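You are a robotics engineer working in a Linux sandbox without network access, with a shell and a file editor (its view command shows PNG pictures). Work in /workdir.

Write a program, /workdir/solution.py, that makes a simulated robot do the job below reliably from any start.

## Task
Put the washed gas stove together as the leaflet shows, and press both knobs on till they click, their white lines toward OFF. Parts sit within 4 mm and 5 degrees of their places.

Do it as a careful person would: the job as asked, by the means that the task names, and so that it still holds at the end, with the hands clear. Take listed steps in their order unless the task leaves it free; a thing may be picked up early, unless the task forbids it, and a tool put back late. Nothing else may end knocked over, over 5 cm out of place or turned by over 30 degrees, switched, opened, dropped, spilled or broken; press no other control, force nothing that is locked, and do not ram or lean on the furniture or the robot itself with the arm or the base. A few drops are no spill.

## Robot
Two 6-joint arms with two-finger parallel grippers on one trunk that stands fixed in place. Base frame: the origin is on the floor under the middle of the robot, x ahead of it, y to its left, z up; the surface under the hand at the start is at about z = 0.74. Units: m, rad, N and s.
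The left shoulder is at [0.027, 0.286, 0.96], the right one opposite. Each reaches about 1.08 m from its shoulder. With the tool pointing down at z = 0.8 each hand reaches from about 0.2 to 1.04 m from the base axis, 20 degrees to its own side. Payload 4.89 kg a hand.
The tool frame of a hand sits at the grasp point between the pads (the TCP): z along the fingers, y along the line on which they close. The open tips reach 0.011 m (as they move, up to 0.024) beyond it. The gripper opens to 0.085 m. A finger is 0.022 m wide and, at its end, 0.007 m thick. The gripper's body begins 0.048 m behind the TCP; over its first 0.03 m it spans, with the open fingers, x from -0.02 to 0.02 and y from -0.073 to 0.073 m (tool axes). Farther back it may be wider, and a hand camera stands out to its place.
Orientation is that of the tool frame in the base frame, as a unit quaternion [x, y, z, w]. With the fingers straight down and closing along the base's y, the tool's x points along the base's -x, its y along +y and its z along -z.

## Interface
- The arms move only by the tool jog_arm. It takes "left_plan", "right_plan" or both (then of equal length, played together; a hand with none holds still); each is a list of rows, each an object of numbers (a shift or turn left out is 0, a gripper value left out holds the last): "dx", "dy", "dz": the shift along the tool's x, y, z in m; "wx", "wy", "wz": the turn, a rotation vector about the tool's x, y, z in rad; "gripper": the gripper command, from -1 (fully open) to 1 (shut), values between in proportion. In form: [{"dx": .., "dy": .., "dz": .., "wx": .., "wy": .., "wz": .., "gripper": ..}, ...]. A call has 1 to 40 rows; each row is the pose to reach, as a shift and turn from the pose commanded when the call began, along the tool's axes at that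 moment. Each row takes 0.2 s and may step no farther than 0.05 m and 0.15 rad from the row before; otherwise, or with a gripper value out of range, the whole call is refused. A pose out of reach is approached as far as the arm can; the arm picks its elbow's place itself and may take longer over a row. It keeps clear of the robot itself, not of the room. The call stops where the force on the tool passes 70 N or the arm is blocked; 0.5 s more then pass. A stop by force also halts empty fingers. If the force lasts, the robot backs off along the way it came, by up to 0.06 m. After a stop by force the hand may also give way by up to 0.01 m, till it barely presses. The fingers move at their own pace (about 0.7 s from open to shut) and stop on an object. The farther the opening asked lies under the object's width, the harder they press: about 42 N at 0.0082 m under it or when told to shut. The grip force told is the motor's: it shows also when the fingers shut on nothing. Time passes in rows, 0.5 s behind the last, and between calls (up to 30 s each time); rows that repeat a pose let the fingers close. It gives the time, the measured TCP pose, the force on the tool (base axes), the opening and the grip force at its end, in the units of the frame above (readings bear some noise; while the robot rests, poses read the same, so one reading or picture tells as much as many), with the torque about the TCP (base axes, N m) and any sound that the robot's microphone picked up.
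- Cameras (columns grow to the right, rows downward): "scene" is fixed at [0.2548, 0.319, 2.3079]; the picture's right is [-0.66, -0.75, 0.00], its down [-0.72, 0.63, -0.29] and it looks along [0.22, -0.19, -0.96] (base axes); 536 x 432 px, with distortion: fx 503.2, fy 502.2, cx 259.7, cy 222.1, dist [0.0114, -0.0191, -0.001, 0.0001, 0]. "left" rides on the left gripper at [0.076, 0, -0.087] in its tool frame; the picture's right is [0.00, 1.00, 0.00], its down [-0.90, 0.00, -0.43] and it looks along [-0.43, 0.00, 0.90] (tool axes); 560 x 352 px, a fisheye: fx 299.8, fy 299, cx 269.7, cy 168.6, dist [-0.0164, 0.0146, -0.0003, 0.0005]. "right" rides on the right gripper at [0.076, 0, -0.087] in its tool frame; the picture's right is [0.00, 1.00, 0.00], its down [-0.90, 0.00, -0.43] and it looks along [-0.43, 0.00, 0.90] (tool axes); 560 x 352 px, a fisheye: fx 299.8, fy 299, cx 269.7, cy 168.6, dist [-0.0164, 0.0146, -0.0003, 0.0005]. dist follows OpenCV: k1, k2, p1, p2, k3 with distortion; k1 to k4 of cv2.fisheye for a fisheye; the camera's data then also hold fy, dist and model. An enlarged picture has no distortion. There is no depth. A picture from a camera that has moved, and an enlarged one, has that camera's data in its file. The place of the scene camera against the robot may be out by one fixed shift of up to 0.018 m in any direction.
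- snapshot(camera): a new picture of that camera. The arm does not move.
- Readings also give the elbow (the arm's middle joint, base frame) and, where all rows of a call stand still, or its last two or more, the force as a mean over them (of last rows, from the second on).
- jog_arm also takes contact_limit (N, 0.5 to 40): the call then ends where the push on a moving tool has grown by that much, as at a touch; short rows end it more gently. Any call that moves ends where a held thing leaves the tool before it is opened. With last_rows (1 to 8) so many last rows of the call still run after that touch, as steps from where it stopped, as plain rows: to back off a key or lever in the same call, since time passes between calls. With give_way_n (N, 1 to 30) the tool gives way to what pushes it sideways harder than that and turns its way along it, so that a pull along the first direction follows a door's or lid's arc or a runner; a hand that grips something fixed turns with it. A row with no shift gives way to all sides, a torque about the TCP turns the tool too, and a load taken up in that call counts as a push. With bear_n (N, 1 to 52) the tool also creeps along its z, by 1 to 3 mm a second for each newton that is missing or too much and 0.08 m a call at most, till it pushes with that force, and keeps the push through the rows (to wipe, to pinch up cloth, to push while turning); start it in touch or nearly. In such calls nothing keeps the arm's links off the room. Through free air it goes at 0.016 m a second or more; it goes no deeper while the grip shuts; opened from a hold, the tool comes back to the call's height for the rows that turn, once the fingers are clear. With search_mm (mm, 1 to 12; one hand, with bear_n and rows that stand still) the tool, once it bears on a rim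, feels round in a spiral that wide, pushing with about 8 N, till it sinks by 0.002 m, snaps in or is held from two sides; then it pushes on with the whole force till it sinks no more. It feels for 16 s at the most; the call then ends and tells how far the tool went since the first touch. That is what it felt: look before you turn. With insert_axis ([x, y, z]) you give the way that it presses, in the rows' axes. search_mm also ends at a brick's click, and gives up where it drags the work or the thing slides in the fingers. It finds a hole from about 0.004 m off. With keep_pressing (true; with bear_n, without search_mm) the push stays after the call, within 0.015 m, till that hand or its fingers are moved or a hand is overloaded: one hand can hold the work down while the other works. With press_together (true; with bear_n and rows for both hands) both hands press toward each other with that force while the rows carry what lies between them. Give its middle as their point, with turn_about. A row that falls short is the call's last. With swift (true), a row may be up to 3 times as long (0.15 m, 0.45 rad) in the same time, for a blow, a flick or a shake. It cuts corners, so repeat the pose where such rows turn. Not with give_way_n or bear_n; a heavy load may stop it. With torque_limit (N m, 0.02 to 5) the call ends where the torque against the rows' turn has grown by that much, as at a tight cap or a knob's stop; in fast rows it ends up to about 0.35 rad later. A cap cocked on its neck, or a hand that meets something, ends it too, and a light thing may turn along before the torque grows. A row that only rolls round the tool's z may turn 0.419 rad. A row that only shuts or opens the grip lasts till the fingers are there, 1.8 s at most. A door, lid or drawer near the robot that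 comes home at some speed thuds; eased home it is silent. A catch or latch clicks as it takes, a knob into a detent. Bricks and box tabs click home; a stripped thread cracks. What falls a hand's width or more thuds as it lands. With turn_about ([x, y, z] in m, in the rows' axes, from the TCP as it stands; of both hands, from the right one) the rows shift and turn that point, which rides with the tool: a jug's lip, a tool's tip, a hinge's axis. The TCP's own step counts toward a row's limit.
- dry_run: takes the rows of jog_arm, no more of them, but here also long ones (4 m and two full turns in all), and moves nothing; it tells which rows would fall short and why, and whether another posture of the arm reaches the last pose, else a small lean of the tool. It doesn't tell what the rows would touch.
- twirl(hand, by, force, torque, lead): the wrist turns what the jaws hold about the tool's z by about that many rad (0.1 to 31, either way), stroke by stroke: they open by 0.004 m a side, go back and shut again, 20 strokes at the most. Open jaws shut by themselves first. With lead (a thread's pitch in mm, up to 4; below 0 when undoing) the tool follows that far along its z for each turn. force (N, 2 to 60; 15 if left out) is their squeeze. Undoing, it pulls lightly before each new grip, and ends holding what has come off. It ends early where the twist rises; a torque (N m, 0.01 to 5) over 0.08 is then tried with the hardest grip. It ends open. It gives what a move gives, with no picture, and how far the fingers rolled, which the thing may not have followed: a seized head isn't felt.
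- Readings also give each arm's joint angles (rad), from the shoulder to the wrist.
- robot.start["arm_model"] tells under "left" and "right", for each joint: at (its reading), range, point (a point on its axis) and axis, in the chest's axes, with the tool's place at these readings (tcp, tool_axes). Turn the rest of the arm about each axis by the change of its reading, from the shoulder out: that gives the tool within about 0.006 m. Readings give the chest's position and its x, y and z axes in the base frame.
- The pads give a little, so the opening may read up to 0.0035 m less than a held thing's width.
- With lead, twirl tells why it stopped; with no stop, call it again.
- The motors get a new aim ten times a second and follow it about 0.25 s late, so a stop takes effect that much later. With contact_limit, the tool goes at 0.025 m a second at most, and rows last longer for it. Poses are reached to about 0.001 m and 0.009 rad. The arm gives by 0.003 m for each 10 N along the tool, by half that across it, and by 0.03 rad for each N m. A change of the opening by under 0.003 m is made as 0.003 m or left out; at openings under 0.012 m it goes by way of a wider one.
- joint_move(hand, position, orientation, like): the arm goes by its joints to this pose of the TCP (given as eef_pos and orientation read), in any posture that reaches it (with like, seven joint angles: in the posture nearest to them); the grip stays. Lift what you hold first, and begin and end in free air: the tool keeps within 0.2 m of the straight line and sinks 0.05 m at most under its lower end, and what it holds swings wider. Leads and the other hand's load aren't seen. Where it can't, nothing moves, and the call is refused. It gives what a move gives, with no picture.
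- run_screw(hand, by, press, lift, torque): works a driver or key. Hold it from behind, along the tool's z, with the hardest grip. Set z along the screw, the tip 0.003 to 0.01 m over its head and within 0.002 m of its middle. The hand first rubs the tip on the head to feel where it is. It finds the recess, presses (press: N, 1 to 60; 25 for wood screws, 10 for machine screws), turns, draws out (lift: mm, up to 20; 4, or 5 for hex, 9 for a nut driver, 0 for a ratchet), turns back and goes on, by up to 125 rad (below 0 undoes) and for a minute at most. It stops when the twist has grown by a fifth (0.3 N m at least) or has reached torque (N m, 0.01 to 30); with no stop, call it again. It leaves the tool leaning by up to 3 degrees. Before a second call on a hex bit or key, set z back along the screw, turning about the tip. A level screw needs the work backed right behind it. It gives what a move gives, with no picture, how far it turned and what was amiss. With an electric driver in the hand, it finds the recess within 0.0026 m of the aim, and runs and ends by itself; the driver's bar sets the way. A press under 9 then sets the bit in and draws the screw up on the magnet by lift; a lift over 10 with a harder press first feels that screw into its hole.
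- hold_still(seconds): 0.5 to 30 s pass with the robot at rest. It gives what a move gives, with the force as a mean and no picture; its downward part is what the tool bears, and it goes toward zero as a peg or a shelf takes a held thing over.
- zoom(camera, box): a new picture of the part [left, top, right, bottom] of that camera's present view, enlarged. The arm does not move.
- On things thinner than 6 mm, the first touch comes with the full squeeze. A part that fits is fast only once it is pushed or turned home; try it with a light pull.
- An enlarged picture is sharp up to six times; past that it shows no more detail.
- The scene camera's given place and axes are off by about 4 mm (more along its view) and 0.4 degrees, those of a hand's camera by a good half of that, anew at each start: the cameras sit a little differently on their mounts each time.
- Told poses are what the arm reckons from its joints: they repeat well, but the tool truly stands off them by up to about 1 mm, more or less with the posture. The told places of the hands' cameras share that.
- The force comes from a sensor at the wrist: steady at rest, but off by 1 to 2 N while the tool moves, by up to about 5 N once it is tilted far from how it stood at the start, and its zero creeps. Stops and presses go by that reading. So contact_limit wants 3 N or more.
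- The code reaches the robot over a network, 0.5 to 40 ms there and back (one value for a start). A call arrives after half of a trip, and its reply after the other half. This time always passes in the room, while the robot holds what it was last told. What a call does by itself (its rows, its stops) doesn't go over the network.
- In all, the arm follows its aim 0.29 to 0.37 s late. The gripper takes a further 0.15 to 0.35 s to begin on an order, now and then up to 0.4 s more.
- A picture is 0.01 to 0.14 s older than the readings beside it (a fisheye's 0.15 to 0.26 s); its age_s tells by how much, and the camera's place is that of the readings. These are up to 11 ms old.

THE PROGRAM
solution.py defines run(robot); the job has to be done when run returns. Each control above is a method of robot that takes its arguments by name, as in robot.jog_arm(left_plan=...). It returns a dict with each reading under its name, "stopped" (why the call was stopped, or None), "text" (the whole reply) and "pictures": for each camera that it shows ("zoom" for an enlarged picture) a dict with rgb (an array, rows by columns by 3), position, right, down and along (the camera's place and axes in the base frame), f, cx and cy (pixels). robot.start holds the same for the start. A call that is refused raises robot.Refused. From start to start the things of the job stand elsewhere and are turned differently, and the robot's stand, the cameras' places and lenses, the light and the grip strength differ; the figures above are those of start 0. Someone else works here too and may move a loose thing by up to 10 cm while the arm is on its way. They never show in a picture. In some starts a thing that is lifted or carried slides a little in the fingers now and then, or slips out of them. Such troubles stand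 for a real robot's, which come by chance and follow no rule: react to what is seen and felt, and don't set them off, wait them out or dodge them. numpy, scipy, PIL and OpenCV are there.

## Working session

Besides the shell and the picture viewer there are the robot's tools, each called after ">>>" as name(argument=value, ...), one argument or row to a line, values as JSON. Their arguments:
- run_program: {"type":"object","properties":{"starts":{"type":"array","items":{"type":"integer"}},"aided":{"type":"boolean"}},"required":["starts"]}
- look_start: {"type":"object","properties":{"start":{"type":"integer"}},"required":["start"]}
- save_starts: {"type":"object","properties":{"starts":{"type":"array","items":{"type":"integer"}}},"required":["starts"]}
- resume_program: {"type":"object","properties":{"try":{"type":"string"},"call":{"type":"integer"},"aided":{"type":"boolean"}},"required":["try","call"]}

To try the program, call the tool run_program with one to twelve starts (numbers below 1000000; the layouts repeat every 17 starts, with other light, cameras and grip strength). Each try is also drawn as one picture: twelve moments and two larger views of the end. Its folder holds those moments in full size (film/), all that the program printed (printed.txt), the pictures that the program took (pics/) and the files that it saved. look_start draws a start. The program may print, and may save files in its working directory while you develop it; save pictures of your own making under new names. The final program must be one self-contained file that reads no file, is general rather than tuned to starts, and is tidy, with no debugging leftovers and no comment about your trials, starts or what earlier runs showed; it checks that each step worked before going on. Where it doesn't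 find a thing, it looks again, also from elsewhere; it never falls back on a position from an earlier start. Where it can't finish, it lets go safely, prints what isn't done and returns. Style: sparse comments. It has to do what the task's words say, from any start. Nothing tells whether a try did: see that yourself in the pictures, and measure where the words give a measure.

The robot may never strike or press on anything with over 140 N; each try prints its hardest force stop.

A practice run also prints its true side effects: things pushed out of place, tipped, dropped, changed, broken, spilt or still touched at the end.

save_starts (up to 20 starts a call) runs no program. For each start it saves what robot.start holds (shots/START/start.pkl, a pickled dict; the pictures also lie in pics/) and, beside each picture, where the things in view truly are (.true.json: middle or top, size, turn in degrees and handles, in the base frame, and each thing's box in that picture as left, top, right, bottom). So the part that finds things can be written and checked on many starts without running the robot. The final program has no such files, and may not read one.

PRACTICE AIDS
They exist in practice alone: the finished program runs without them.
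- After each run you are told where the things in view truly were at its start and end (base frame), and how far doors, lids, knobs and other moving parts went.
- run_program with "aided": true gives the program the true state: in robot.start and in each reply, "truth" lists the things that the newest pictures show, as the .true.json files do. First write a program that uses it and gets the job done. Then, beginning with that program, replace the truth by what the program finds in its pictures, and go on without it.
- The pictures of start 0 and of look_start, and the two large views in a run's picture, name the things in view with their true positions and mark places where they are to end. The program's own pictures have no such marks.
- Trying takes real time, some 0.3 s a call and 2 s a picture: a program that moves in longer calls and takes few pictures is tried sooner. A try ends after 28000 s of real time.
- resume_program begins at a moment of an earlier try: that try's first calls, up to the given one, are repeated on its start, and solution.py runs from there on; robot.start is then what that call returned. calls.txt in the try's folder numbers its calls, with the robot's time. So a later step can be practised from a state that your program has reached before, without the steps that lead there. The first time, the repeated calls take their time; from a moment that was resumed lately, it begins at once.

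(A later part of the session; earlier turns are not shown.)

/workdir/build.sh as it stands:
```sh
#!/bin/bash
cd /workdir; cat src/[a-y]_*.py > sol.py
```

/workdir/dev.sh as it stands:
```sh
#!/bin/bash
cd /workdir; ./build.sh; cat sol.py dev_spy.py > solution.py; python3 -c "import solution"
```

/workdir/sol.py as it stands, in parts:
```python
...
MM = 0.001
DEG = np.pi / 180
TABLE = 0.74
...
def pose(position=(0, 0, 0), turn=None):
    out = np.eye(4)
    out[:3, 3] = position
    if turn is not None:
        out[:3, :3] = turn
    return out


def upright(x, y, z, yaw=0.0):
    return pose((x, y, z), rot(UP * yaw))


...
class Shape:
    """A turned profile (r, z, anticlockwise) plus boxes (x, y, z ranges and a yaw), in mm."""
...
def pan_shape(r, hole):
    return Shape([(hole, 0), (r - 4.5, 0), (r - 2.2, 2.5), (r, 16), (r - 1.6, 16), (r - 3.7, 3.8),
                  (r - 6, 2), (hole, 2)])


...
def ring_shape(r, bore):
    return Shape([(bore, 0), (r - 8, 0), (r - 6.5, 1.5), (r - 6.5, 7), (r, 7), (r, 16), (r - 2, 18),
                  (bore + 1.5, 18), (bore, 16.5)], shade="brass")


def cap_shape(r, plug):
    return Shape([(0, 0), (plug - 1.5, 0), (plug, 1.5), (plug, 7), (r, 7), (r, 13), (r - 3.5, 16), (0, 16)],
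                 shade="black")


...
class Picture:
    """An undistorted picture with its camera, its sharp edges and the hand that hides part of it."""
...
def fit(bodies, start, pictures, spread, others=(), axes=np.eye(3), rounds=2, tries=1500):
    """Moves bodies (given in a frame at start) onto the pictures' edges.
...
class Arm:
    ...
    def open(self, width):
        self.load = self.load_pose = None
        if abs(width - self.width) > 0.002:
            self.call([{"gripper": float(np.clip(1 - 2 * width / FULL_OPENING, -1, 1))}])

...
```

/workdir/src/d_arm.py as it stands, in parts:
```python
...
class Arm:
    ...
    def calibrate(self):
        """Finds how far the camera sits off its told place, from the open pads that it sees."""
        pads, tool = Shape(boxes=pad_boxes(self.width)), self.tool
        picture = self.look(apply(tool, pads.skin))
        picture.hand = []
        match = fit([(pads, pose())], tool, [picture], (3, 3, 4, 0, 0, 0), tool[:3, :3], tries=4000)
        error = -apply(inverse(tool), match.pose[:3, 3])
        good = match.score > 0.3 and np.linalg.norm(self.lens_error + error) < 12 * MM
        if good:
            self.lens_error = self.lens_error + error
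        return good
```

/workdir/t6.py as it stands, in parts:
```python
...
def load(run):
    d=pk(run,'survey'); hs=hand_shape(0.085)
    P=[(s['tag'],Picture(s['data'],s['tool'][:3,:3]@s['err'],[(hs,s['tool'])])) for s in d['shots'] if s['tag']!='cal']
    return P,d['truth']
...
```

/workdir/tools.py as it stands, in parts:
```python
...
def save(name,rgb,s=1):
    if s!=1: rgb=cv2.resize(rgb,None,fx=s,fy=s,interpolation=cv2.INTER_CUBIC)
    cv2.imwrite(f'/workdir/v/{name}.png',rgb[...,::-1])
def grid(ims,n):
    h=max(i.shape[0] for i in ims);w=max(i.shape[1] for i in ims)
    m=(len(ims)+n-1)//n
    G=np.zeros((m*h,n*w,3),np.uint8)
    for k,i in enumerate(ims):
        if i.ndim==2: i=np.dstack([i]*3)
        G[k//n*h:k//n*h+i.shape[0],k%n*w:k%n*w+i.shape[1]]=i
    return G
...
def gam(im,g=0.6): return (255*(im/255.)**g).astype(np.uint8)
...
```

```bash
cd /workdir && sed -i 's/(3, 3, 4, 0, 0, 0), tool\[:3, :3\], tries/(3, 3, 4, 0, 0, 0), axes=tool[:3, :3], tries/' src/d_arm.py && ./dev.sh
```

```text
(no output)
```

>>> run_program(
  starts=[0],
  aided=true,
)

```text
start 0: the program ran to its end; ended at 617 s after 348 calls; force stops 0; side effects: none; picture: runs/009_start0/film.png
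truly, at the start (base frame, m): gas stove middle [0.667, 0.026, 0.783], turned -87.0 degrees; large drip pan middle [0.592, 0.352, 0.748], turned -90.0 degrees; large burner base middle [0.541, 0.496, 0.753], turned -100.0 degrees; large flame ring middle [0.761, 0.599, 0.749], turned -50.0 degrees; large burner cap middle [0.989, 0.478, 0.748], turned 75.0 degrees; large pan support middle [0.788, 0.369, 0.771], turned -101.0 degrees; small drip pan middle [0.605, -0.349, 0.748], turned -163.0 degrees; small burner base middle [0.631, -0.543, 0.753], turned 177.0 degrees; small flame ring middle [0.769, -0.471, 0.749], turned 113.0 degrees; small burner cap middle [0.502, -0.481, 0.748], turned -47.0 degrees; small pan support middle [0.8, -0.358, 0.771], turned -92.0 degrees; stove knob middle [0.887, 0.617, 0.754], turned -29.0 degrees; stove knob middle [0.943, -0.348, 0.754], turned 105.0 degrees
truly, at the end (base frame, m): gas stove middle [0.667, 0.026, 0.783], turned -87.0 degrees; large drip pan middle [0.681, 0.145, 0.816], turned -100.0 degrees; large burner base middle [0.681, 0.145, 0.825], turned -143.0 degrees; large flame ring middle [0.682, 0.144, 0.84], turned -91.0 degrees; large burner cap middle [0.681, 0.144, 0.85], turned 46.0 degrees; large pan support middle [0.681, 0.145, 0.84], turned -177.0 degrees; small drip pan middle [0.691, -0.09, 0.816], turned 168.0 degrees; small burner base middle [0.692, -0.091, 0.825], turned -136.0 degrees; small flame ring middle [0.692, -0.091, 0.84], turned 161.0 degrees; small burner cap middle [0.693, -0.091, 0.85], turned 1.0 degrees; small pan support middle [0.689, -0.087, 0.84], turned -56.0 degrees; stove knob middle [0.555, 0.073, 0.825], turned -87.0 degrees; stove knob middle [0.56, -0.031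, 0.825], turned -88.0 degrees
5, 0.0, 0.96]
chest axes: [[1.0, 0.0, 0.0004], [0.0, 1.0, 0.0], [-0.0004, 0.0, 1.0]] ['stopped', 'text', 'time', "left joints allow a turn about the tool's z of", 'chest position', 'chest axes', 'truth', 'pictures'] -0.0005147750610555724
[343 p101 607s] SOUND heard snap
time: 606.8
left_eef_pos: [0.554, 0.0732, 0.8528]
left_orientation: [-0.023, 1.0, -0.002, 0.003]
left_wrist_force: [-7.6, 4.5, 34.6]
left_mean force: [-7.15, 4.19, 32.61]
left_ft_torque: [0.16, 0.36, 0.02]
left_width: 0.0101
left_finger_force: 42.3
left_joint angles: [0.387, 0.45, 0.0, 1.81, 2.265, 1.569, 0.433]
left_elbow: [0.2279, 0.344, 1.3432]
right_eef_pos: [0.4203, -0.4201, 1.0569]
right_orientation: [-0.001, 1.0, -0.002, -0.002]
right_wrist_force: [-0.7, -0.3, -0.8]
right_mean force: [-0.28, -0.42, -1.04]
right_ft_torque: [0.04, -0.06, -0.01]
right_width: 0.0235
right_finger_force: 0.1
right_joint angles: [-0.377, -0.361, 0.0, 2.082, 1.716, 1.576, -0.379]
right_elbow: [-0.077, -0.358, 1.3569]
left joints allow a turn about the tool's z of: [3.491, -2.618]
chest position: [-0.0006, 0.0, 0.9599]
chest axes: [[1.0, 0.0, 0.0008], [0.0, 1.0, 0.0], [-0.0008, 0.0, 1.0]]
heard: snap ['stopped', 'text', 'time', "left joints allow a turn about the tool's z of", 'chest position', 'chest axes', 'heard', 'truth', 'pictures'] -0.0015147750610555732
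time: 609.0
left_eef_pos: [0.554, 0.0732, 0.8523]
left_orientation: [-0.023, 1.0, -0.002, 0.006]
left_wrist_force: [-11.9, 6.4, 50.6]
left_mean force: [-10.97, 6.24, 48.04]
left_ft_torque: [0.23, 0.3, 0.02]
left_width: 0.0101
left_finger_force: 42.0
left_joint angles: [0.387, 0.449, 0.0, 1.813, 2.276, 1.571, 0.433]
left_elbow: [0.2279, 0.344, 1.3432]
right_eef_pos: [0.4199, -0.4201, 1.0571]
right_orientation: [-0.001, 1.0, -0.002, -0.002]
right_wrist_force: [-0.2, -0.4, -0.9]
right_mean force: [-0.23, -0.41, -1.04]
right_ft_torque: [0.06, 0.01, -0.01]
right_width: 0.0235
right_finger_force: 0.1
right_joint angles: [-0.377, -0.361, 0.0, 2.082, 1.716, 1.576, -0.379]
right_elbow: [-0.077, -0.358, 1.3569]
left joints allow a turn about the tool's z of: [3.491, -2.618]
chest position: [-0.001, 0.0, 0.9599]
chest axes: [[1.0, 0.0, 0.0012], [0.0, 1.0, 0.0], [-0.0012, 0.0, 1.0]] ['stopped', 'text', 'time', "left joints allow a turn about the tool's z of", 'chest position', 'chest axes', 'truth', 'pictures'] -0.002014775061055629
[347 p102 614s]   check 0.78 n375 (0.8 -0.2 -1.8) (-0.1 0.2 -0.1) err(0.2 -0.0 -0.8) tilt 0.2/0 dyaw -0.3
[348 p102 617s] END cpu 58
```

```bash
cd /workdir; grep -E '^\[[0-9]+ p|^(large|small|first|second)' runs/009_start0/printed.txt | cut -c1-230
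```

```text
[37 p20 83s] begin ['(2.3 -1.4 -2.8)', '(1.4 1.8 0.7)'] stove (666.8 26.6) (-87.2) leaf (1083.6 -47.2) wall -0.798 missing [] cpu 36
[47 p21 101s] PICK large drip pan left cost 0.3/0.0 roll (5.5 -5.2) w 3.2 fit 0.60 err(-1.2 -2.1 0.0) tilt 0.0/0 off (-0.1 0.0 0.6)
[49 p22 106s]   seat 0.80 n531 (0.9 0.1 0.0) view (28.4 -68.7 35.9)
[51 p23 109s]   load 0.78 n502 shift (-2.0 1.7 0.3) turn (-1.6 0.5 -0.0) err(-0.3 -0.1 1.0) tilt 2.1/2
[56 p23 115s]   feel False (0.2 0.3 0.2) [-0.1  0.4 -0.9]
[56 p23 115s]   inserted short 0.2
[59 p24 118s]   check 0.76 n654 (0.2 0.2 -1.4) (-0.1 0.1 0.0) err(-0.7 0.1 0.6) tilt 0.2/0
[67 p25 134s] PICK small drip pan right cost 0.3/0.0 roll (-3.3 5.5) w 3.2 fit 0.68 err(0.2 1.5 0.0) tilt 0.0/0 off (0.1 -0.1 -0.0)
[69 p26 140s]   seat 0.87 n423 (0.4 -1.4 0.0) view (-3.5 69.9 36.2)
[71 p27 142s]   load 0.75 n522 shift (-0.2 -2.0 0.5) turn (1.4 -0.1 0.0) err(0.2 -0.3 -0.1) tilt 1.8/2
[73 p27 145s]   feel False (-0.2 -0.3 -0.0) [ 1.4  0.7 -0.1]
[73 p27 145s]   inserted short -0.0
[76 p28 149s]   check 0.66 n659 (-0.4 -0.4 -1.7) (-0.1 -0.0 -0.0) err(-0.6 -0.7 0.3) tilt 0.1/0
[86 p29 168s] PICK large burner base left cost 0.4/0.0 roll (-5.1 -0.3) w 58.8 fit 0.90 err(-0.5 -0.4 0.0) tilt 0.0/0 off (-0.3 0.1 0.2)
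[88 p30 173s]   seat 0.85 n485 (0.7 0.0 0.0) view (24.5 -5.4 34.1)
[90 p31 176s]   load 0.92 n607 shift (-0.2 0.4 -0.6) turn (0.1 0.3 -0.2) err(-0.7 -0.3 0.5) tilt 0.4/0
[92 p31 180s]   feel True (0.7 -0.3 2.1) [0.3 0.3 0.5]
[92 p31 180s]   inserted short 0.6
[95 p32 183s]   check 0.93 n588 (0.3 -0.4 0.2) (-0.0 0.2 -0.0) err(-0.8 -0.6 0.2) tilt 0.2/0
[103 p33 200s] PICK small burner base right cost 0.5/0.0 roll (4.6 -1.0) w 46.0 fit 0.88 err(0.1 0.9 0.0) tilt 0.0/0 off (-0.4 -0.6 -0.0)
[105 p34 206s]   seat 0.87 n380 (0.4 -1.2 0.0) view (23.9 7.7 33.9)
[107 p35 209s]   load 0.82 n620 shift (0.3 -0.9 -0.4) turn (0.2 0.3 0.8) err(0.4 -0.8 0.2) tilt 0.7/1
[109 p35 212s]   feel True (0.5 -0.1 1.8) [-0.5  0.   0.5]
[109 p35 212s]   inserted short 0.3
[112 p36 216s]   check 0.90 n549 (0.1 -0.1 0.2) (-0.2 0.3 -0.0) err(-1.0 -0.2 0.2) tilt 0.3/0
[122 p37 235s] PICK large flame ring left cost 0.5/0.0 roll (-5.1 -0.3) w 58.8 fit 0.87 err(-0.2 0.1 0.0) tilt 0.0/0 off (-0.1 -0.5 -0.1)
[124 p38 241s]   seat 0.74 n489 (1.2 -0.5 0.0) view (49.1 -10.7 27.4)
[126 p39 243s]   load 0.88 n523 shift (0.0 -0.6 -0.7) turn (0.1 0.3 0.0) err(-0.9 0.5 0.5) tilt 0.4/0
[131 p39 249s]   feel True (0.5 -0.3 2.4) [ 0.6 -0.2  0.4]
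[131 p39 249s]   inserted short 0.9
[134 p40 253s]   check 0.87 n570 (0.7 -0.3 0.2) (-0.1 0.2 0.0) err(0.1 0.1 0.2) tilt 0.2/0
[144 p41 271s] PICK small flame ring right cost 0.5/0.0 roll (15.0 -1.0) w 45.6 fit 0.87 err(0.6 -0.2 0.0) tilt 0.0/0 off (-0.5 -0.0 0.1)
[146 p42 277s]   seat 0.85 n452 (0.9 -1.3 0.0) view (47.9 15.2 26.7)
[148 p43 279s]   load 0.84 n462 shift (0.8 -0.5 -0.4) turn (0.1 0.2 0.0) err(-0.5 -0.2 0.8) tilt 0.8/0
[150 p43 282s]   feel True (0.1 0.0 1.8) [0.7 0.2 0.7]
[150 p43 282s]   inserted short 0.3
[153 p44 286s]   check 0.93 n419 (0.6 -0.2 -0.0) (-0.2 0.2 0.0) err(-0.0 -0.3 -0.0) tilt 0.3/0
[162 p45 305s] PICK large burner cap left cost 1.7/0.8 roll (-3.3 -0.3) w 51.7 fit 0.63 err(-0.0 0.2 0.0) tilt 0.0/0 off (-0.1 -0.4 -0.0)
[164 p46 310s]   seat 0.91 n464 (1.7 -0.8 0.0) view (49.0 -10.7 27.2)
[166 p47 314s]   load 0.70 n229 shift (0.5 -0.5 -0.5) turn (0.2 -0.5 0.0) err(-0.5 -0.3 0.6) tilt 0.6/0
[171 p47 319s]   feel True (-0.2 -0.2 4.2) [ 0.5 -0.5  1.1]
[171 p47 319s]   inserted short 2.7
[174 p48 323s]   check 0.78 n246 (0.1 -0.1 0.8) (-0.1 -0.3 -0.0) err(-0.1 -0.1 0.8) tilt 0.3/0
[182 p49 338s] !! pick_up Setback missed the small burner cap lastfit 0.66
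small burner cap missed the small burner cap
[186 p50 345s] FOUND small burner cap (524.3 -542.3 748.0) err(-0.7 -1.3 0.0) tilt 0.0/0
[193 p51 356s] PICK small burner cap right cost 0.5/0.0 roll (-0.9 -1.0) w 37.6 fit 0.59 err(-0.2 -0.6 0.0) tilt 0.0/0 off (0.4 0.5 0.4)
[195 p52 362s]   seat 0.90 n406 (1.7 -1.4 0.0) view (24.0 7.4 27.3)
[197 p53 366s]   load 0.67 n240 shift (0.7 0.7 -1.2) turn (0.0 -0.5 0.0) err(-0.5 -0.1 1.1) tilt 0.7/0
[202 p53 371s]   feel True (0.6 0.2 3.2) [-0.6 -0.6  1.1]
[202 p53 371s]   inserted short 1.7
[205 p54 375s]   check 0.80 n197 (0.7 -0.0 0.9) (-0.1 0.0 -0.0) err(-0.1 -0.3 0.9) tilt 0.1/0
[213 p55 392s] PICK large pan support left cost 0.7/0.0 roll (-25.9 27.8) w 4.8 fit 0.82 err(-0.9 -0.9 -0.7) tilt 0.0/0 dyaw 0.0 off (-0.2 -0.1 0.2)
[215 p56 399s]   seat 0.39 n898 (1.6 -0.2 0.0) view (0.0 -0.1 35.7)
[217 p57 402s]   load 0.88 n555 shift (-0.7 -0.1 -0.5) turn (0.0 -0.0 -0.3) err(-0.2 0.0 0.2) tilt 0.4/0 dyaw -0.1
[222 p57 408s]   feel False (-0.1 -0.1 0.4) [ 0.6  0.  -2.3]
[222 p57 408s]   inserted short -1.1
[225 p58 412s]   check 0.88 n480 (-0.2 0.1 -1.9) (-0.0 0.1 -0.0) err(-0.4 -0.3 -0.6) tilt 0.1/0 dyaw -0.3
[236 p59 431s] PICK small pan support right cost 0.8/0.0 roll (39.3 -29.4) w 4.8 fit 0.82 err(-0.4 0.3 -0.7) tilt 0.0/0 dyaw 0.0 off (0.1 -0.1 0.3)
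[238 p60 439s] !! sight_seat Setback the seat of the small pan support is not seen lastfit 0.32
small pan support the seat of the small pan support is not seen
[267 p77 472s] !! search Setback the small pan support was not found lastfit 0.32
small pan support the small pan support was not found
[297 p94 511s] !! search Setback the small pan support was not found lastfit 0.32
small pan support the small pan support was not found
[308 p95 533s] PICK first knob right cost 2.0/0.0 roll (-18.7 -157.1) w 10.1 fit 0.79 err(-0.6 0.4 -1.0) tilt 0.0/0 dyaw 0.6 off (-0.3 -0.7 0.4)
[311 p96 543s]   seat 0.53 n373 (2.5 0.5 0.0) view (-24.7 -0.7 33.8)
[313 p97 546s]   load 0.75 n321 shift (0.1 -0.6 -0.2) turn (-0.1 0.4 -0.1) err(-0.6 -0.7 0.0) tilt 0.8/0 dyaw 0.7
[318 p97 552s]   feel True (-0.3 -0.4 11.7) [ 0.6 -0.1  0.3]
[318 p97 552s]   inserted short 10.2
[319 p97 554s] SOUND heard snap
[324 p98 563s]   check 0.79 n375 (-0.9 -0.2 -1.9) (-0.3 -0.7 -0.3) err(-0.1 -0.4 -0.9) tilt 0.7/0 dyaw 0.4
[334 p99 586s] PICK second knob left cost 1.1/0.0 roll (-38.0 -24.9) w 10.1 fit 0.74 err(-0.2 -0.6 -1.0) tilt 0.0/0 dyaw 0.5 off (-0.4 -0.1 -0.1)
[336 p100 595s]   seat 0.53 n367 (1.0 -1.1 0.0) view (25.0 1.0 33.6)
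[338 p101 598s]   load 0.77 n306 shift (-0.6 0.1 -0.5) turn (0.2 0.4 0.1) err(-0.4 0.1 -0.4) tilt 0.4/0 dyaw -0.4
[341 p101 602s]   feel True (0.5 0.1 1.6) [ 0.4  0.  -0.4]
[341 p101 602s]   inserted short 0.1
[343 p101 607s] SOUND heard snap
[347 p102 614s]   check 0.78 n375 (0.8 -0.2 -1.8) (-0.1 0.2 -0.1) err(0.2 -0.0 -0.8) tilt 0.2/0 dyaw -0.3
[348 p102 617s] END cpu 58
```

View /workdir/runs/009_start0/film.png

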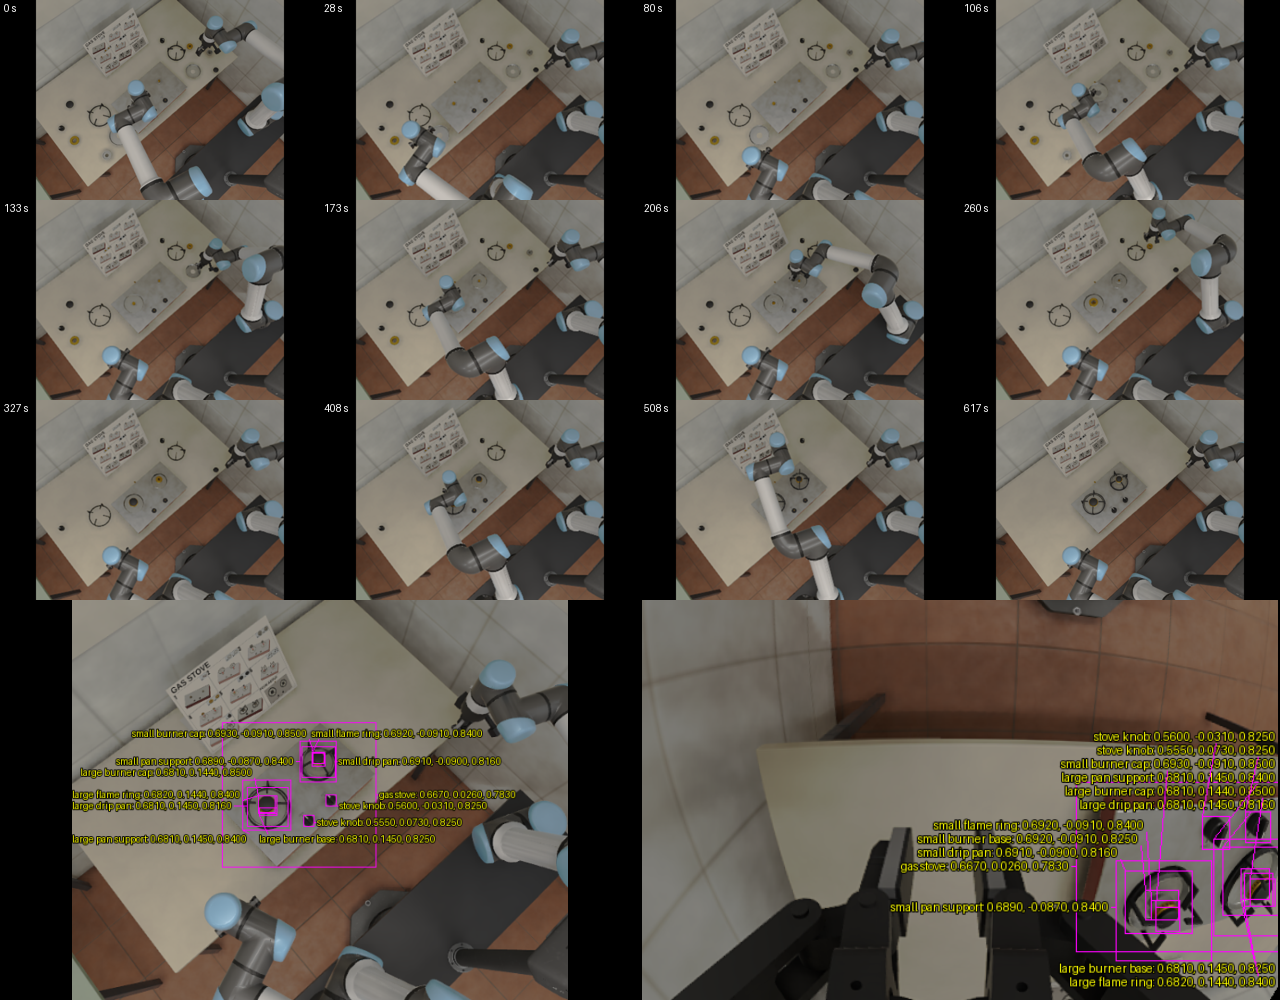

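```bash
cd /workdir && ls runs/009_start0/pics | grep png | sed -n '50,64p;94,102p' | tr '\n' ' '; cat runs/009_start0/pics/$(ls runs/009_start0/pics | grep json | sed -n 56p); cat >> tools.py <<'E'
import glob as _g
def rpic(run,n):
    f=sorted(_g.glob(f'/workdir/runs/{run}/pics/*_zoom.png'))[n-1]
    d=json.load(open(f[:-4]+'.json')); d['rgb']=cv2.imread(f)[...,::-1].copy(); return d
def sheet(run,ns,size=400,cols=4,name='a'):
    ims=[]
    for n in ns:
        im=cv2.resize(gam(rpic(run,n)['rgb']),(size,size),interpolation=cv2.INTER_AREA); cv2.putText(im,str(n),(4,18),0,.6,(255,0,0),2); ims.append(im)
    save(name,grid(ims,cols))
E
python3 -c "
from tools import *
sheet('009_start0',[22,23,24,30,31,38,39,46,47,56,57,60,96,97,98,100])"
```

```text
196_zoom.png 204_zoom.png 209_zoom.png 218_zoom.png 221_zoom.png 227_zoom.png 230_zoom.png 238_zoom.png 242_zoom.png 249_zoom.png 251_zoom.png 260_zoom.png 264_zoom.png 274_zoom.png 278_zoom.png 332_zoom.png 333_zoom.png 335_zoom.png 336_zoom.png 340_zoom.png 351_zoom.png 353_zoom.png 364_zoom.png 370_zoom.png {"position": [0.6211, -0.1142, 0.9723], "right": [-0.2998, 0.954, -0.0026], "down": [0.8602, 0.2714, 0.4317], "along": [0.4126, 0.1273, -0.902], "f": 1248.5, "cx": 289.8, "cy": 80.1, "age_s": 0.204}
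```

View /workdir/v/a.png

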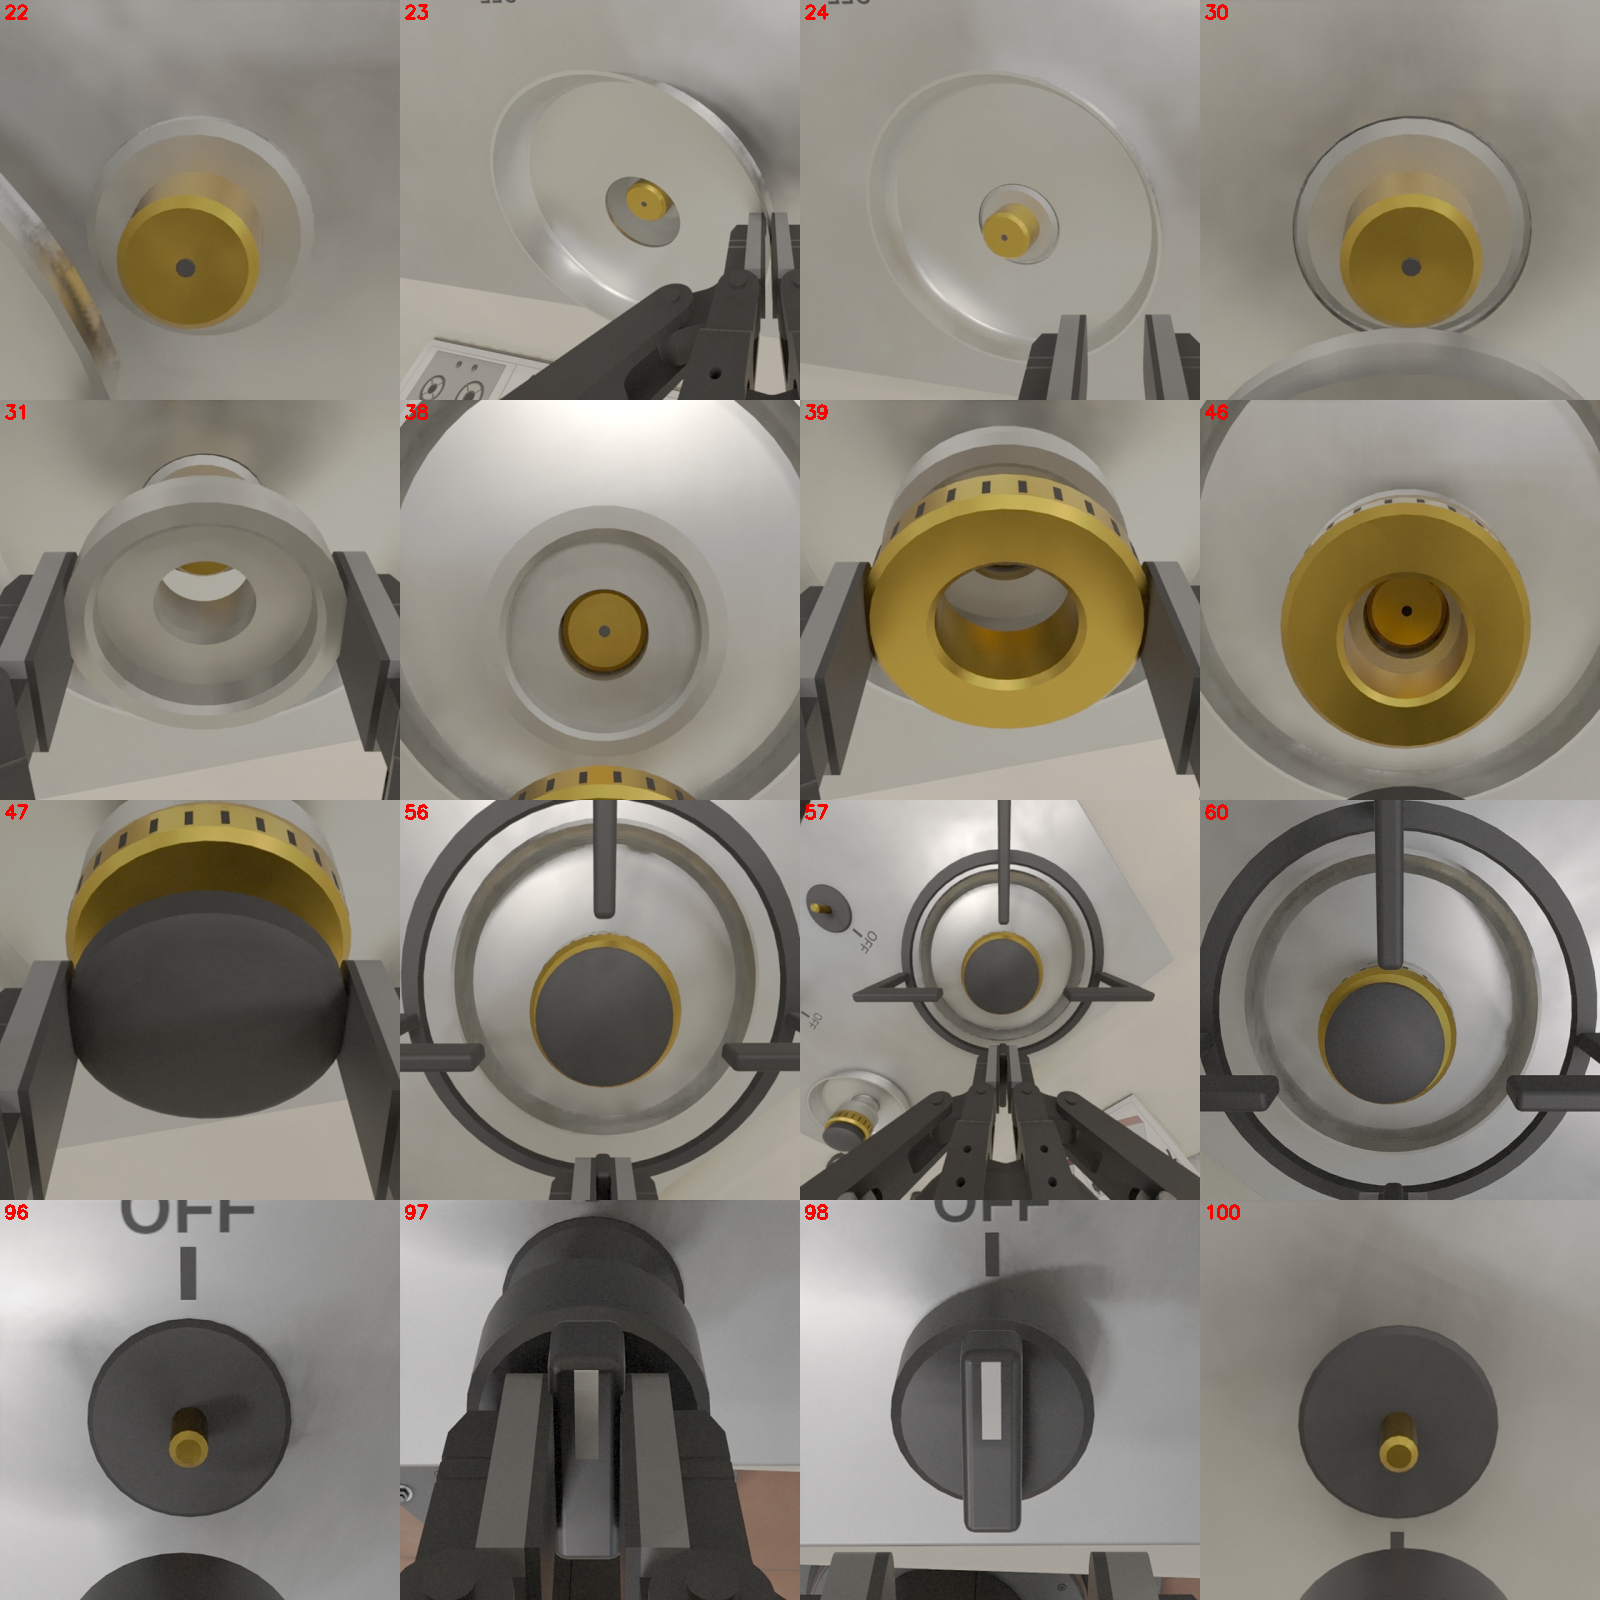

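```bash
cd /workdir && ls runs/009_start0; tail -3 runs/009_start0/calls.txt | cut -c1-300; cat > t10.py <<'E'
from tools import *
from sol import *
# spindle model variants on close pictures
run='009_start0'
st=upright(0.667,0.026,TABLE,-87*DEG)
for h,r,ch,top in [(4,17,1,18),(2,17,0.7,18),(2,17,1,18),(2,16.5,0.7,18),(2,17,0.7,17),(2,17,0.7,19),(3,17,1,18),(2,17.5,0.7,18)]:
    S=Shape([(0,0),(r,0),(r,h-ch),(r-ch,h),(3,h),(3,top-1),(2,top),(0,top)]); out=[]
    for n,x,e in [(96,53,(1.4,1.8,.7)),(100,-53,(2.3,-1.4,-2.8))]:
        d=rpic(run,n); ax=np.array([d['right'],d['down'],d['along']]); Rt=ax.T@np.array([[0,1,0],[-.902,0,-.431],[-.431,0,.902]])
        p=Picture(d,Rt@np.array(e)*MM); F=st@pose(np.array([x,-111,68])*MM)
        m=fit([(S,pose())],F,[p],(3,3,0,0,0,0)); m2=fit([(S,pose())],m.pose,[p],(2,2,3,0,0,0)); out+=[round(m.score,2),round(m2.score,2),np.round((m2.pose-F)[:3,3]*1000,1)]
    print(h,r,ch,top,*out)
for n,x,e,sh in [(56,-117.5,(2.3,-1.4,-2.8),[(pan_shape(68,20),68),(cap_shape(26,14.5),102),(ring_shape(30,15),91)]),(60,117.5,(1.4,1.8,.7),[(pan_shape(56,17),68),(cap_shape(19,7.5),102),(ring_shape(23,8),91)])]:
    d=rpic(run,n); ax=np.array([d['right'],d['down'],d['along']]); Rt=ax.T@np.array([[0,1,0],[-.902,0,-.431],[-.431,0,.902]])
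    p=Picture(d,Rt@np.array(e)*MM); B=[(s,st@pose(np.array([x,18,z])*MM)) for s,z in sh]
    for k,(s,F) in enumerate(B):
        m=fit([(s,pose())],F,[p],(3,3,0.7,0,0,0),B[:k]+B[k+1:]); print(n,k,round(m.score,2),int(m.count),np.round((m.pose-F)[:3,3]*1000,1))
E
python3 t10.py
```

```text
calls.txt
film
film.png
pics
printed.txt
solution.py
346 613.6 s jog_arm
347 613.6 s zoom
348 617.4 s jog_arm
4 17 1 18 0.52 0.81 [ 1.3  1.5 -2. ] 0.54 0.69 [ 1.6 -0.  -1.6]
2 17 0.7 18 0.63 0.65 [ 1.3  1.5 -0.5] 0.6 0.6 [ 1.6 -0.  -0. ]
2 17 1 18 0.86 0.86 [1.4 1.5 0. ] 0.72 0.75 [ 1.5 -0.   0.4]
2 16.5 0.7 18 0.48 0.64 [2.8 1.5 4.3] 0.41 0.59 [ 0.1 -0.1  4.9]
2 17 0.7 17 0.68 0.7 [ 1.3  1.5 -0.6] 0.64 0.64 [ 1.6 -0.  -0.1]
2 17 0.7 19 0.63 0.65 [ 1.3  1.5 -0.5] 0.59 0.59 [ 1.6 -0.  -0.1]
3 17 1 18 0.7 0.82 [ 1.3  1.5 -1.1] 0.65 0.71 [ 1.7 -0.  -0.8]
2 17.5 0.7 18 0.49 0.65 [-0.1  1.5 -5.3] 0.46 0.6 [ 3.2  0.1 -5. ]
56 0 0.56 638 [1.5 0.6 0.6]
56 1 0.76 117 [ 2.2 -0.6  1. ]
56 2 0.77 158 [ 2.3 -0.1  0.1]
60 0 0.59 621 [-0.4 -1.3  0. ]
60 1 0.76 111 [ 1.9 -1.   0.6]
60 2 0.76 168 [ 1.2 -0.9 -0.4]
```

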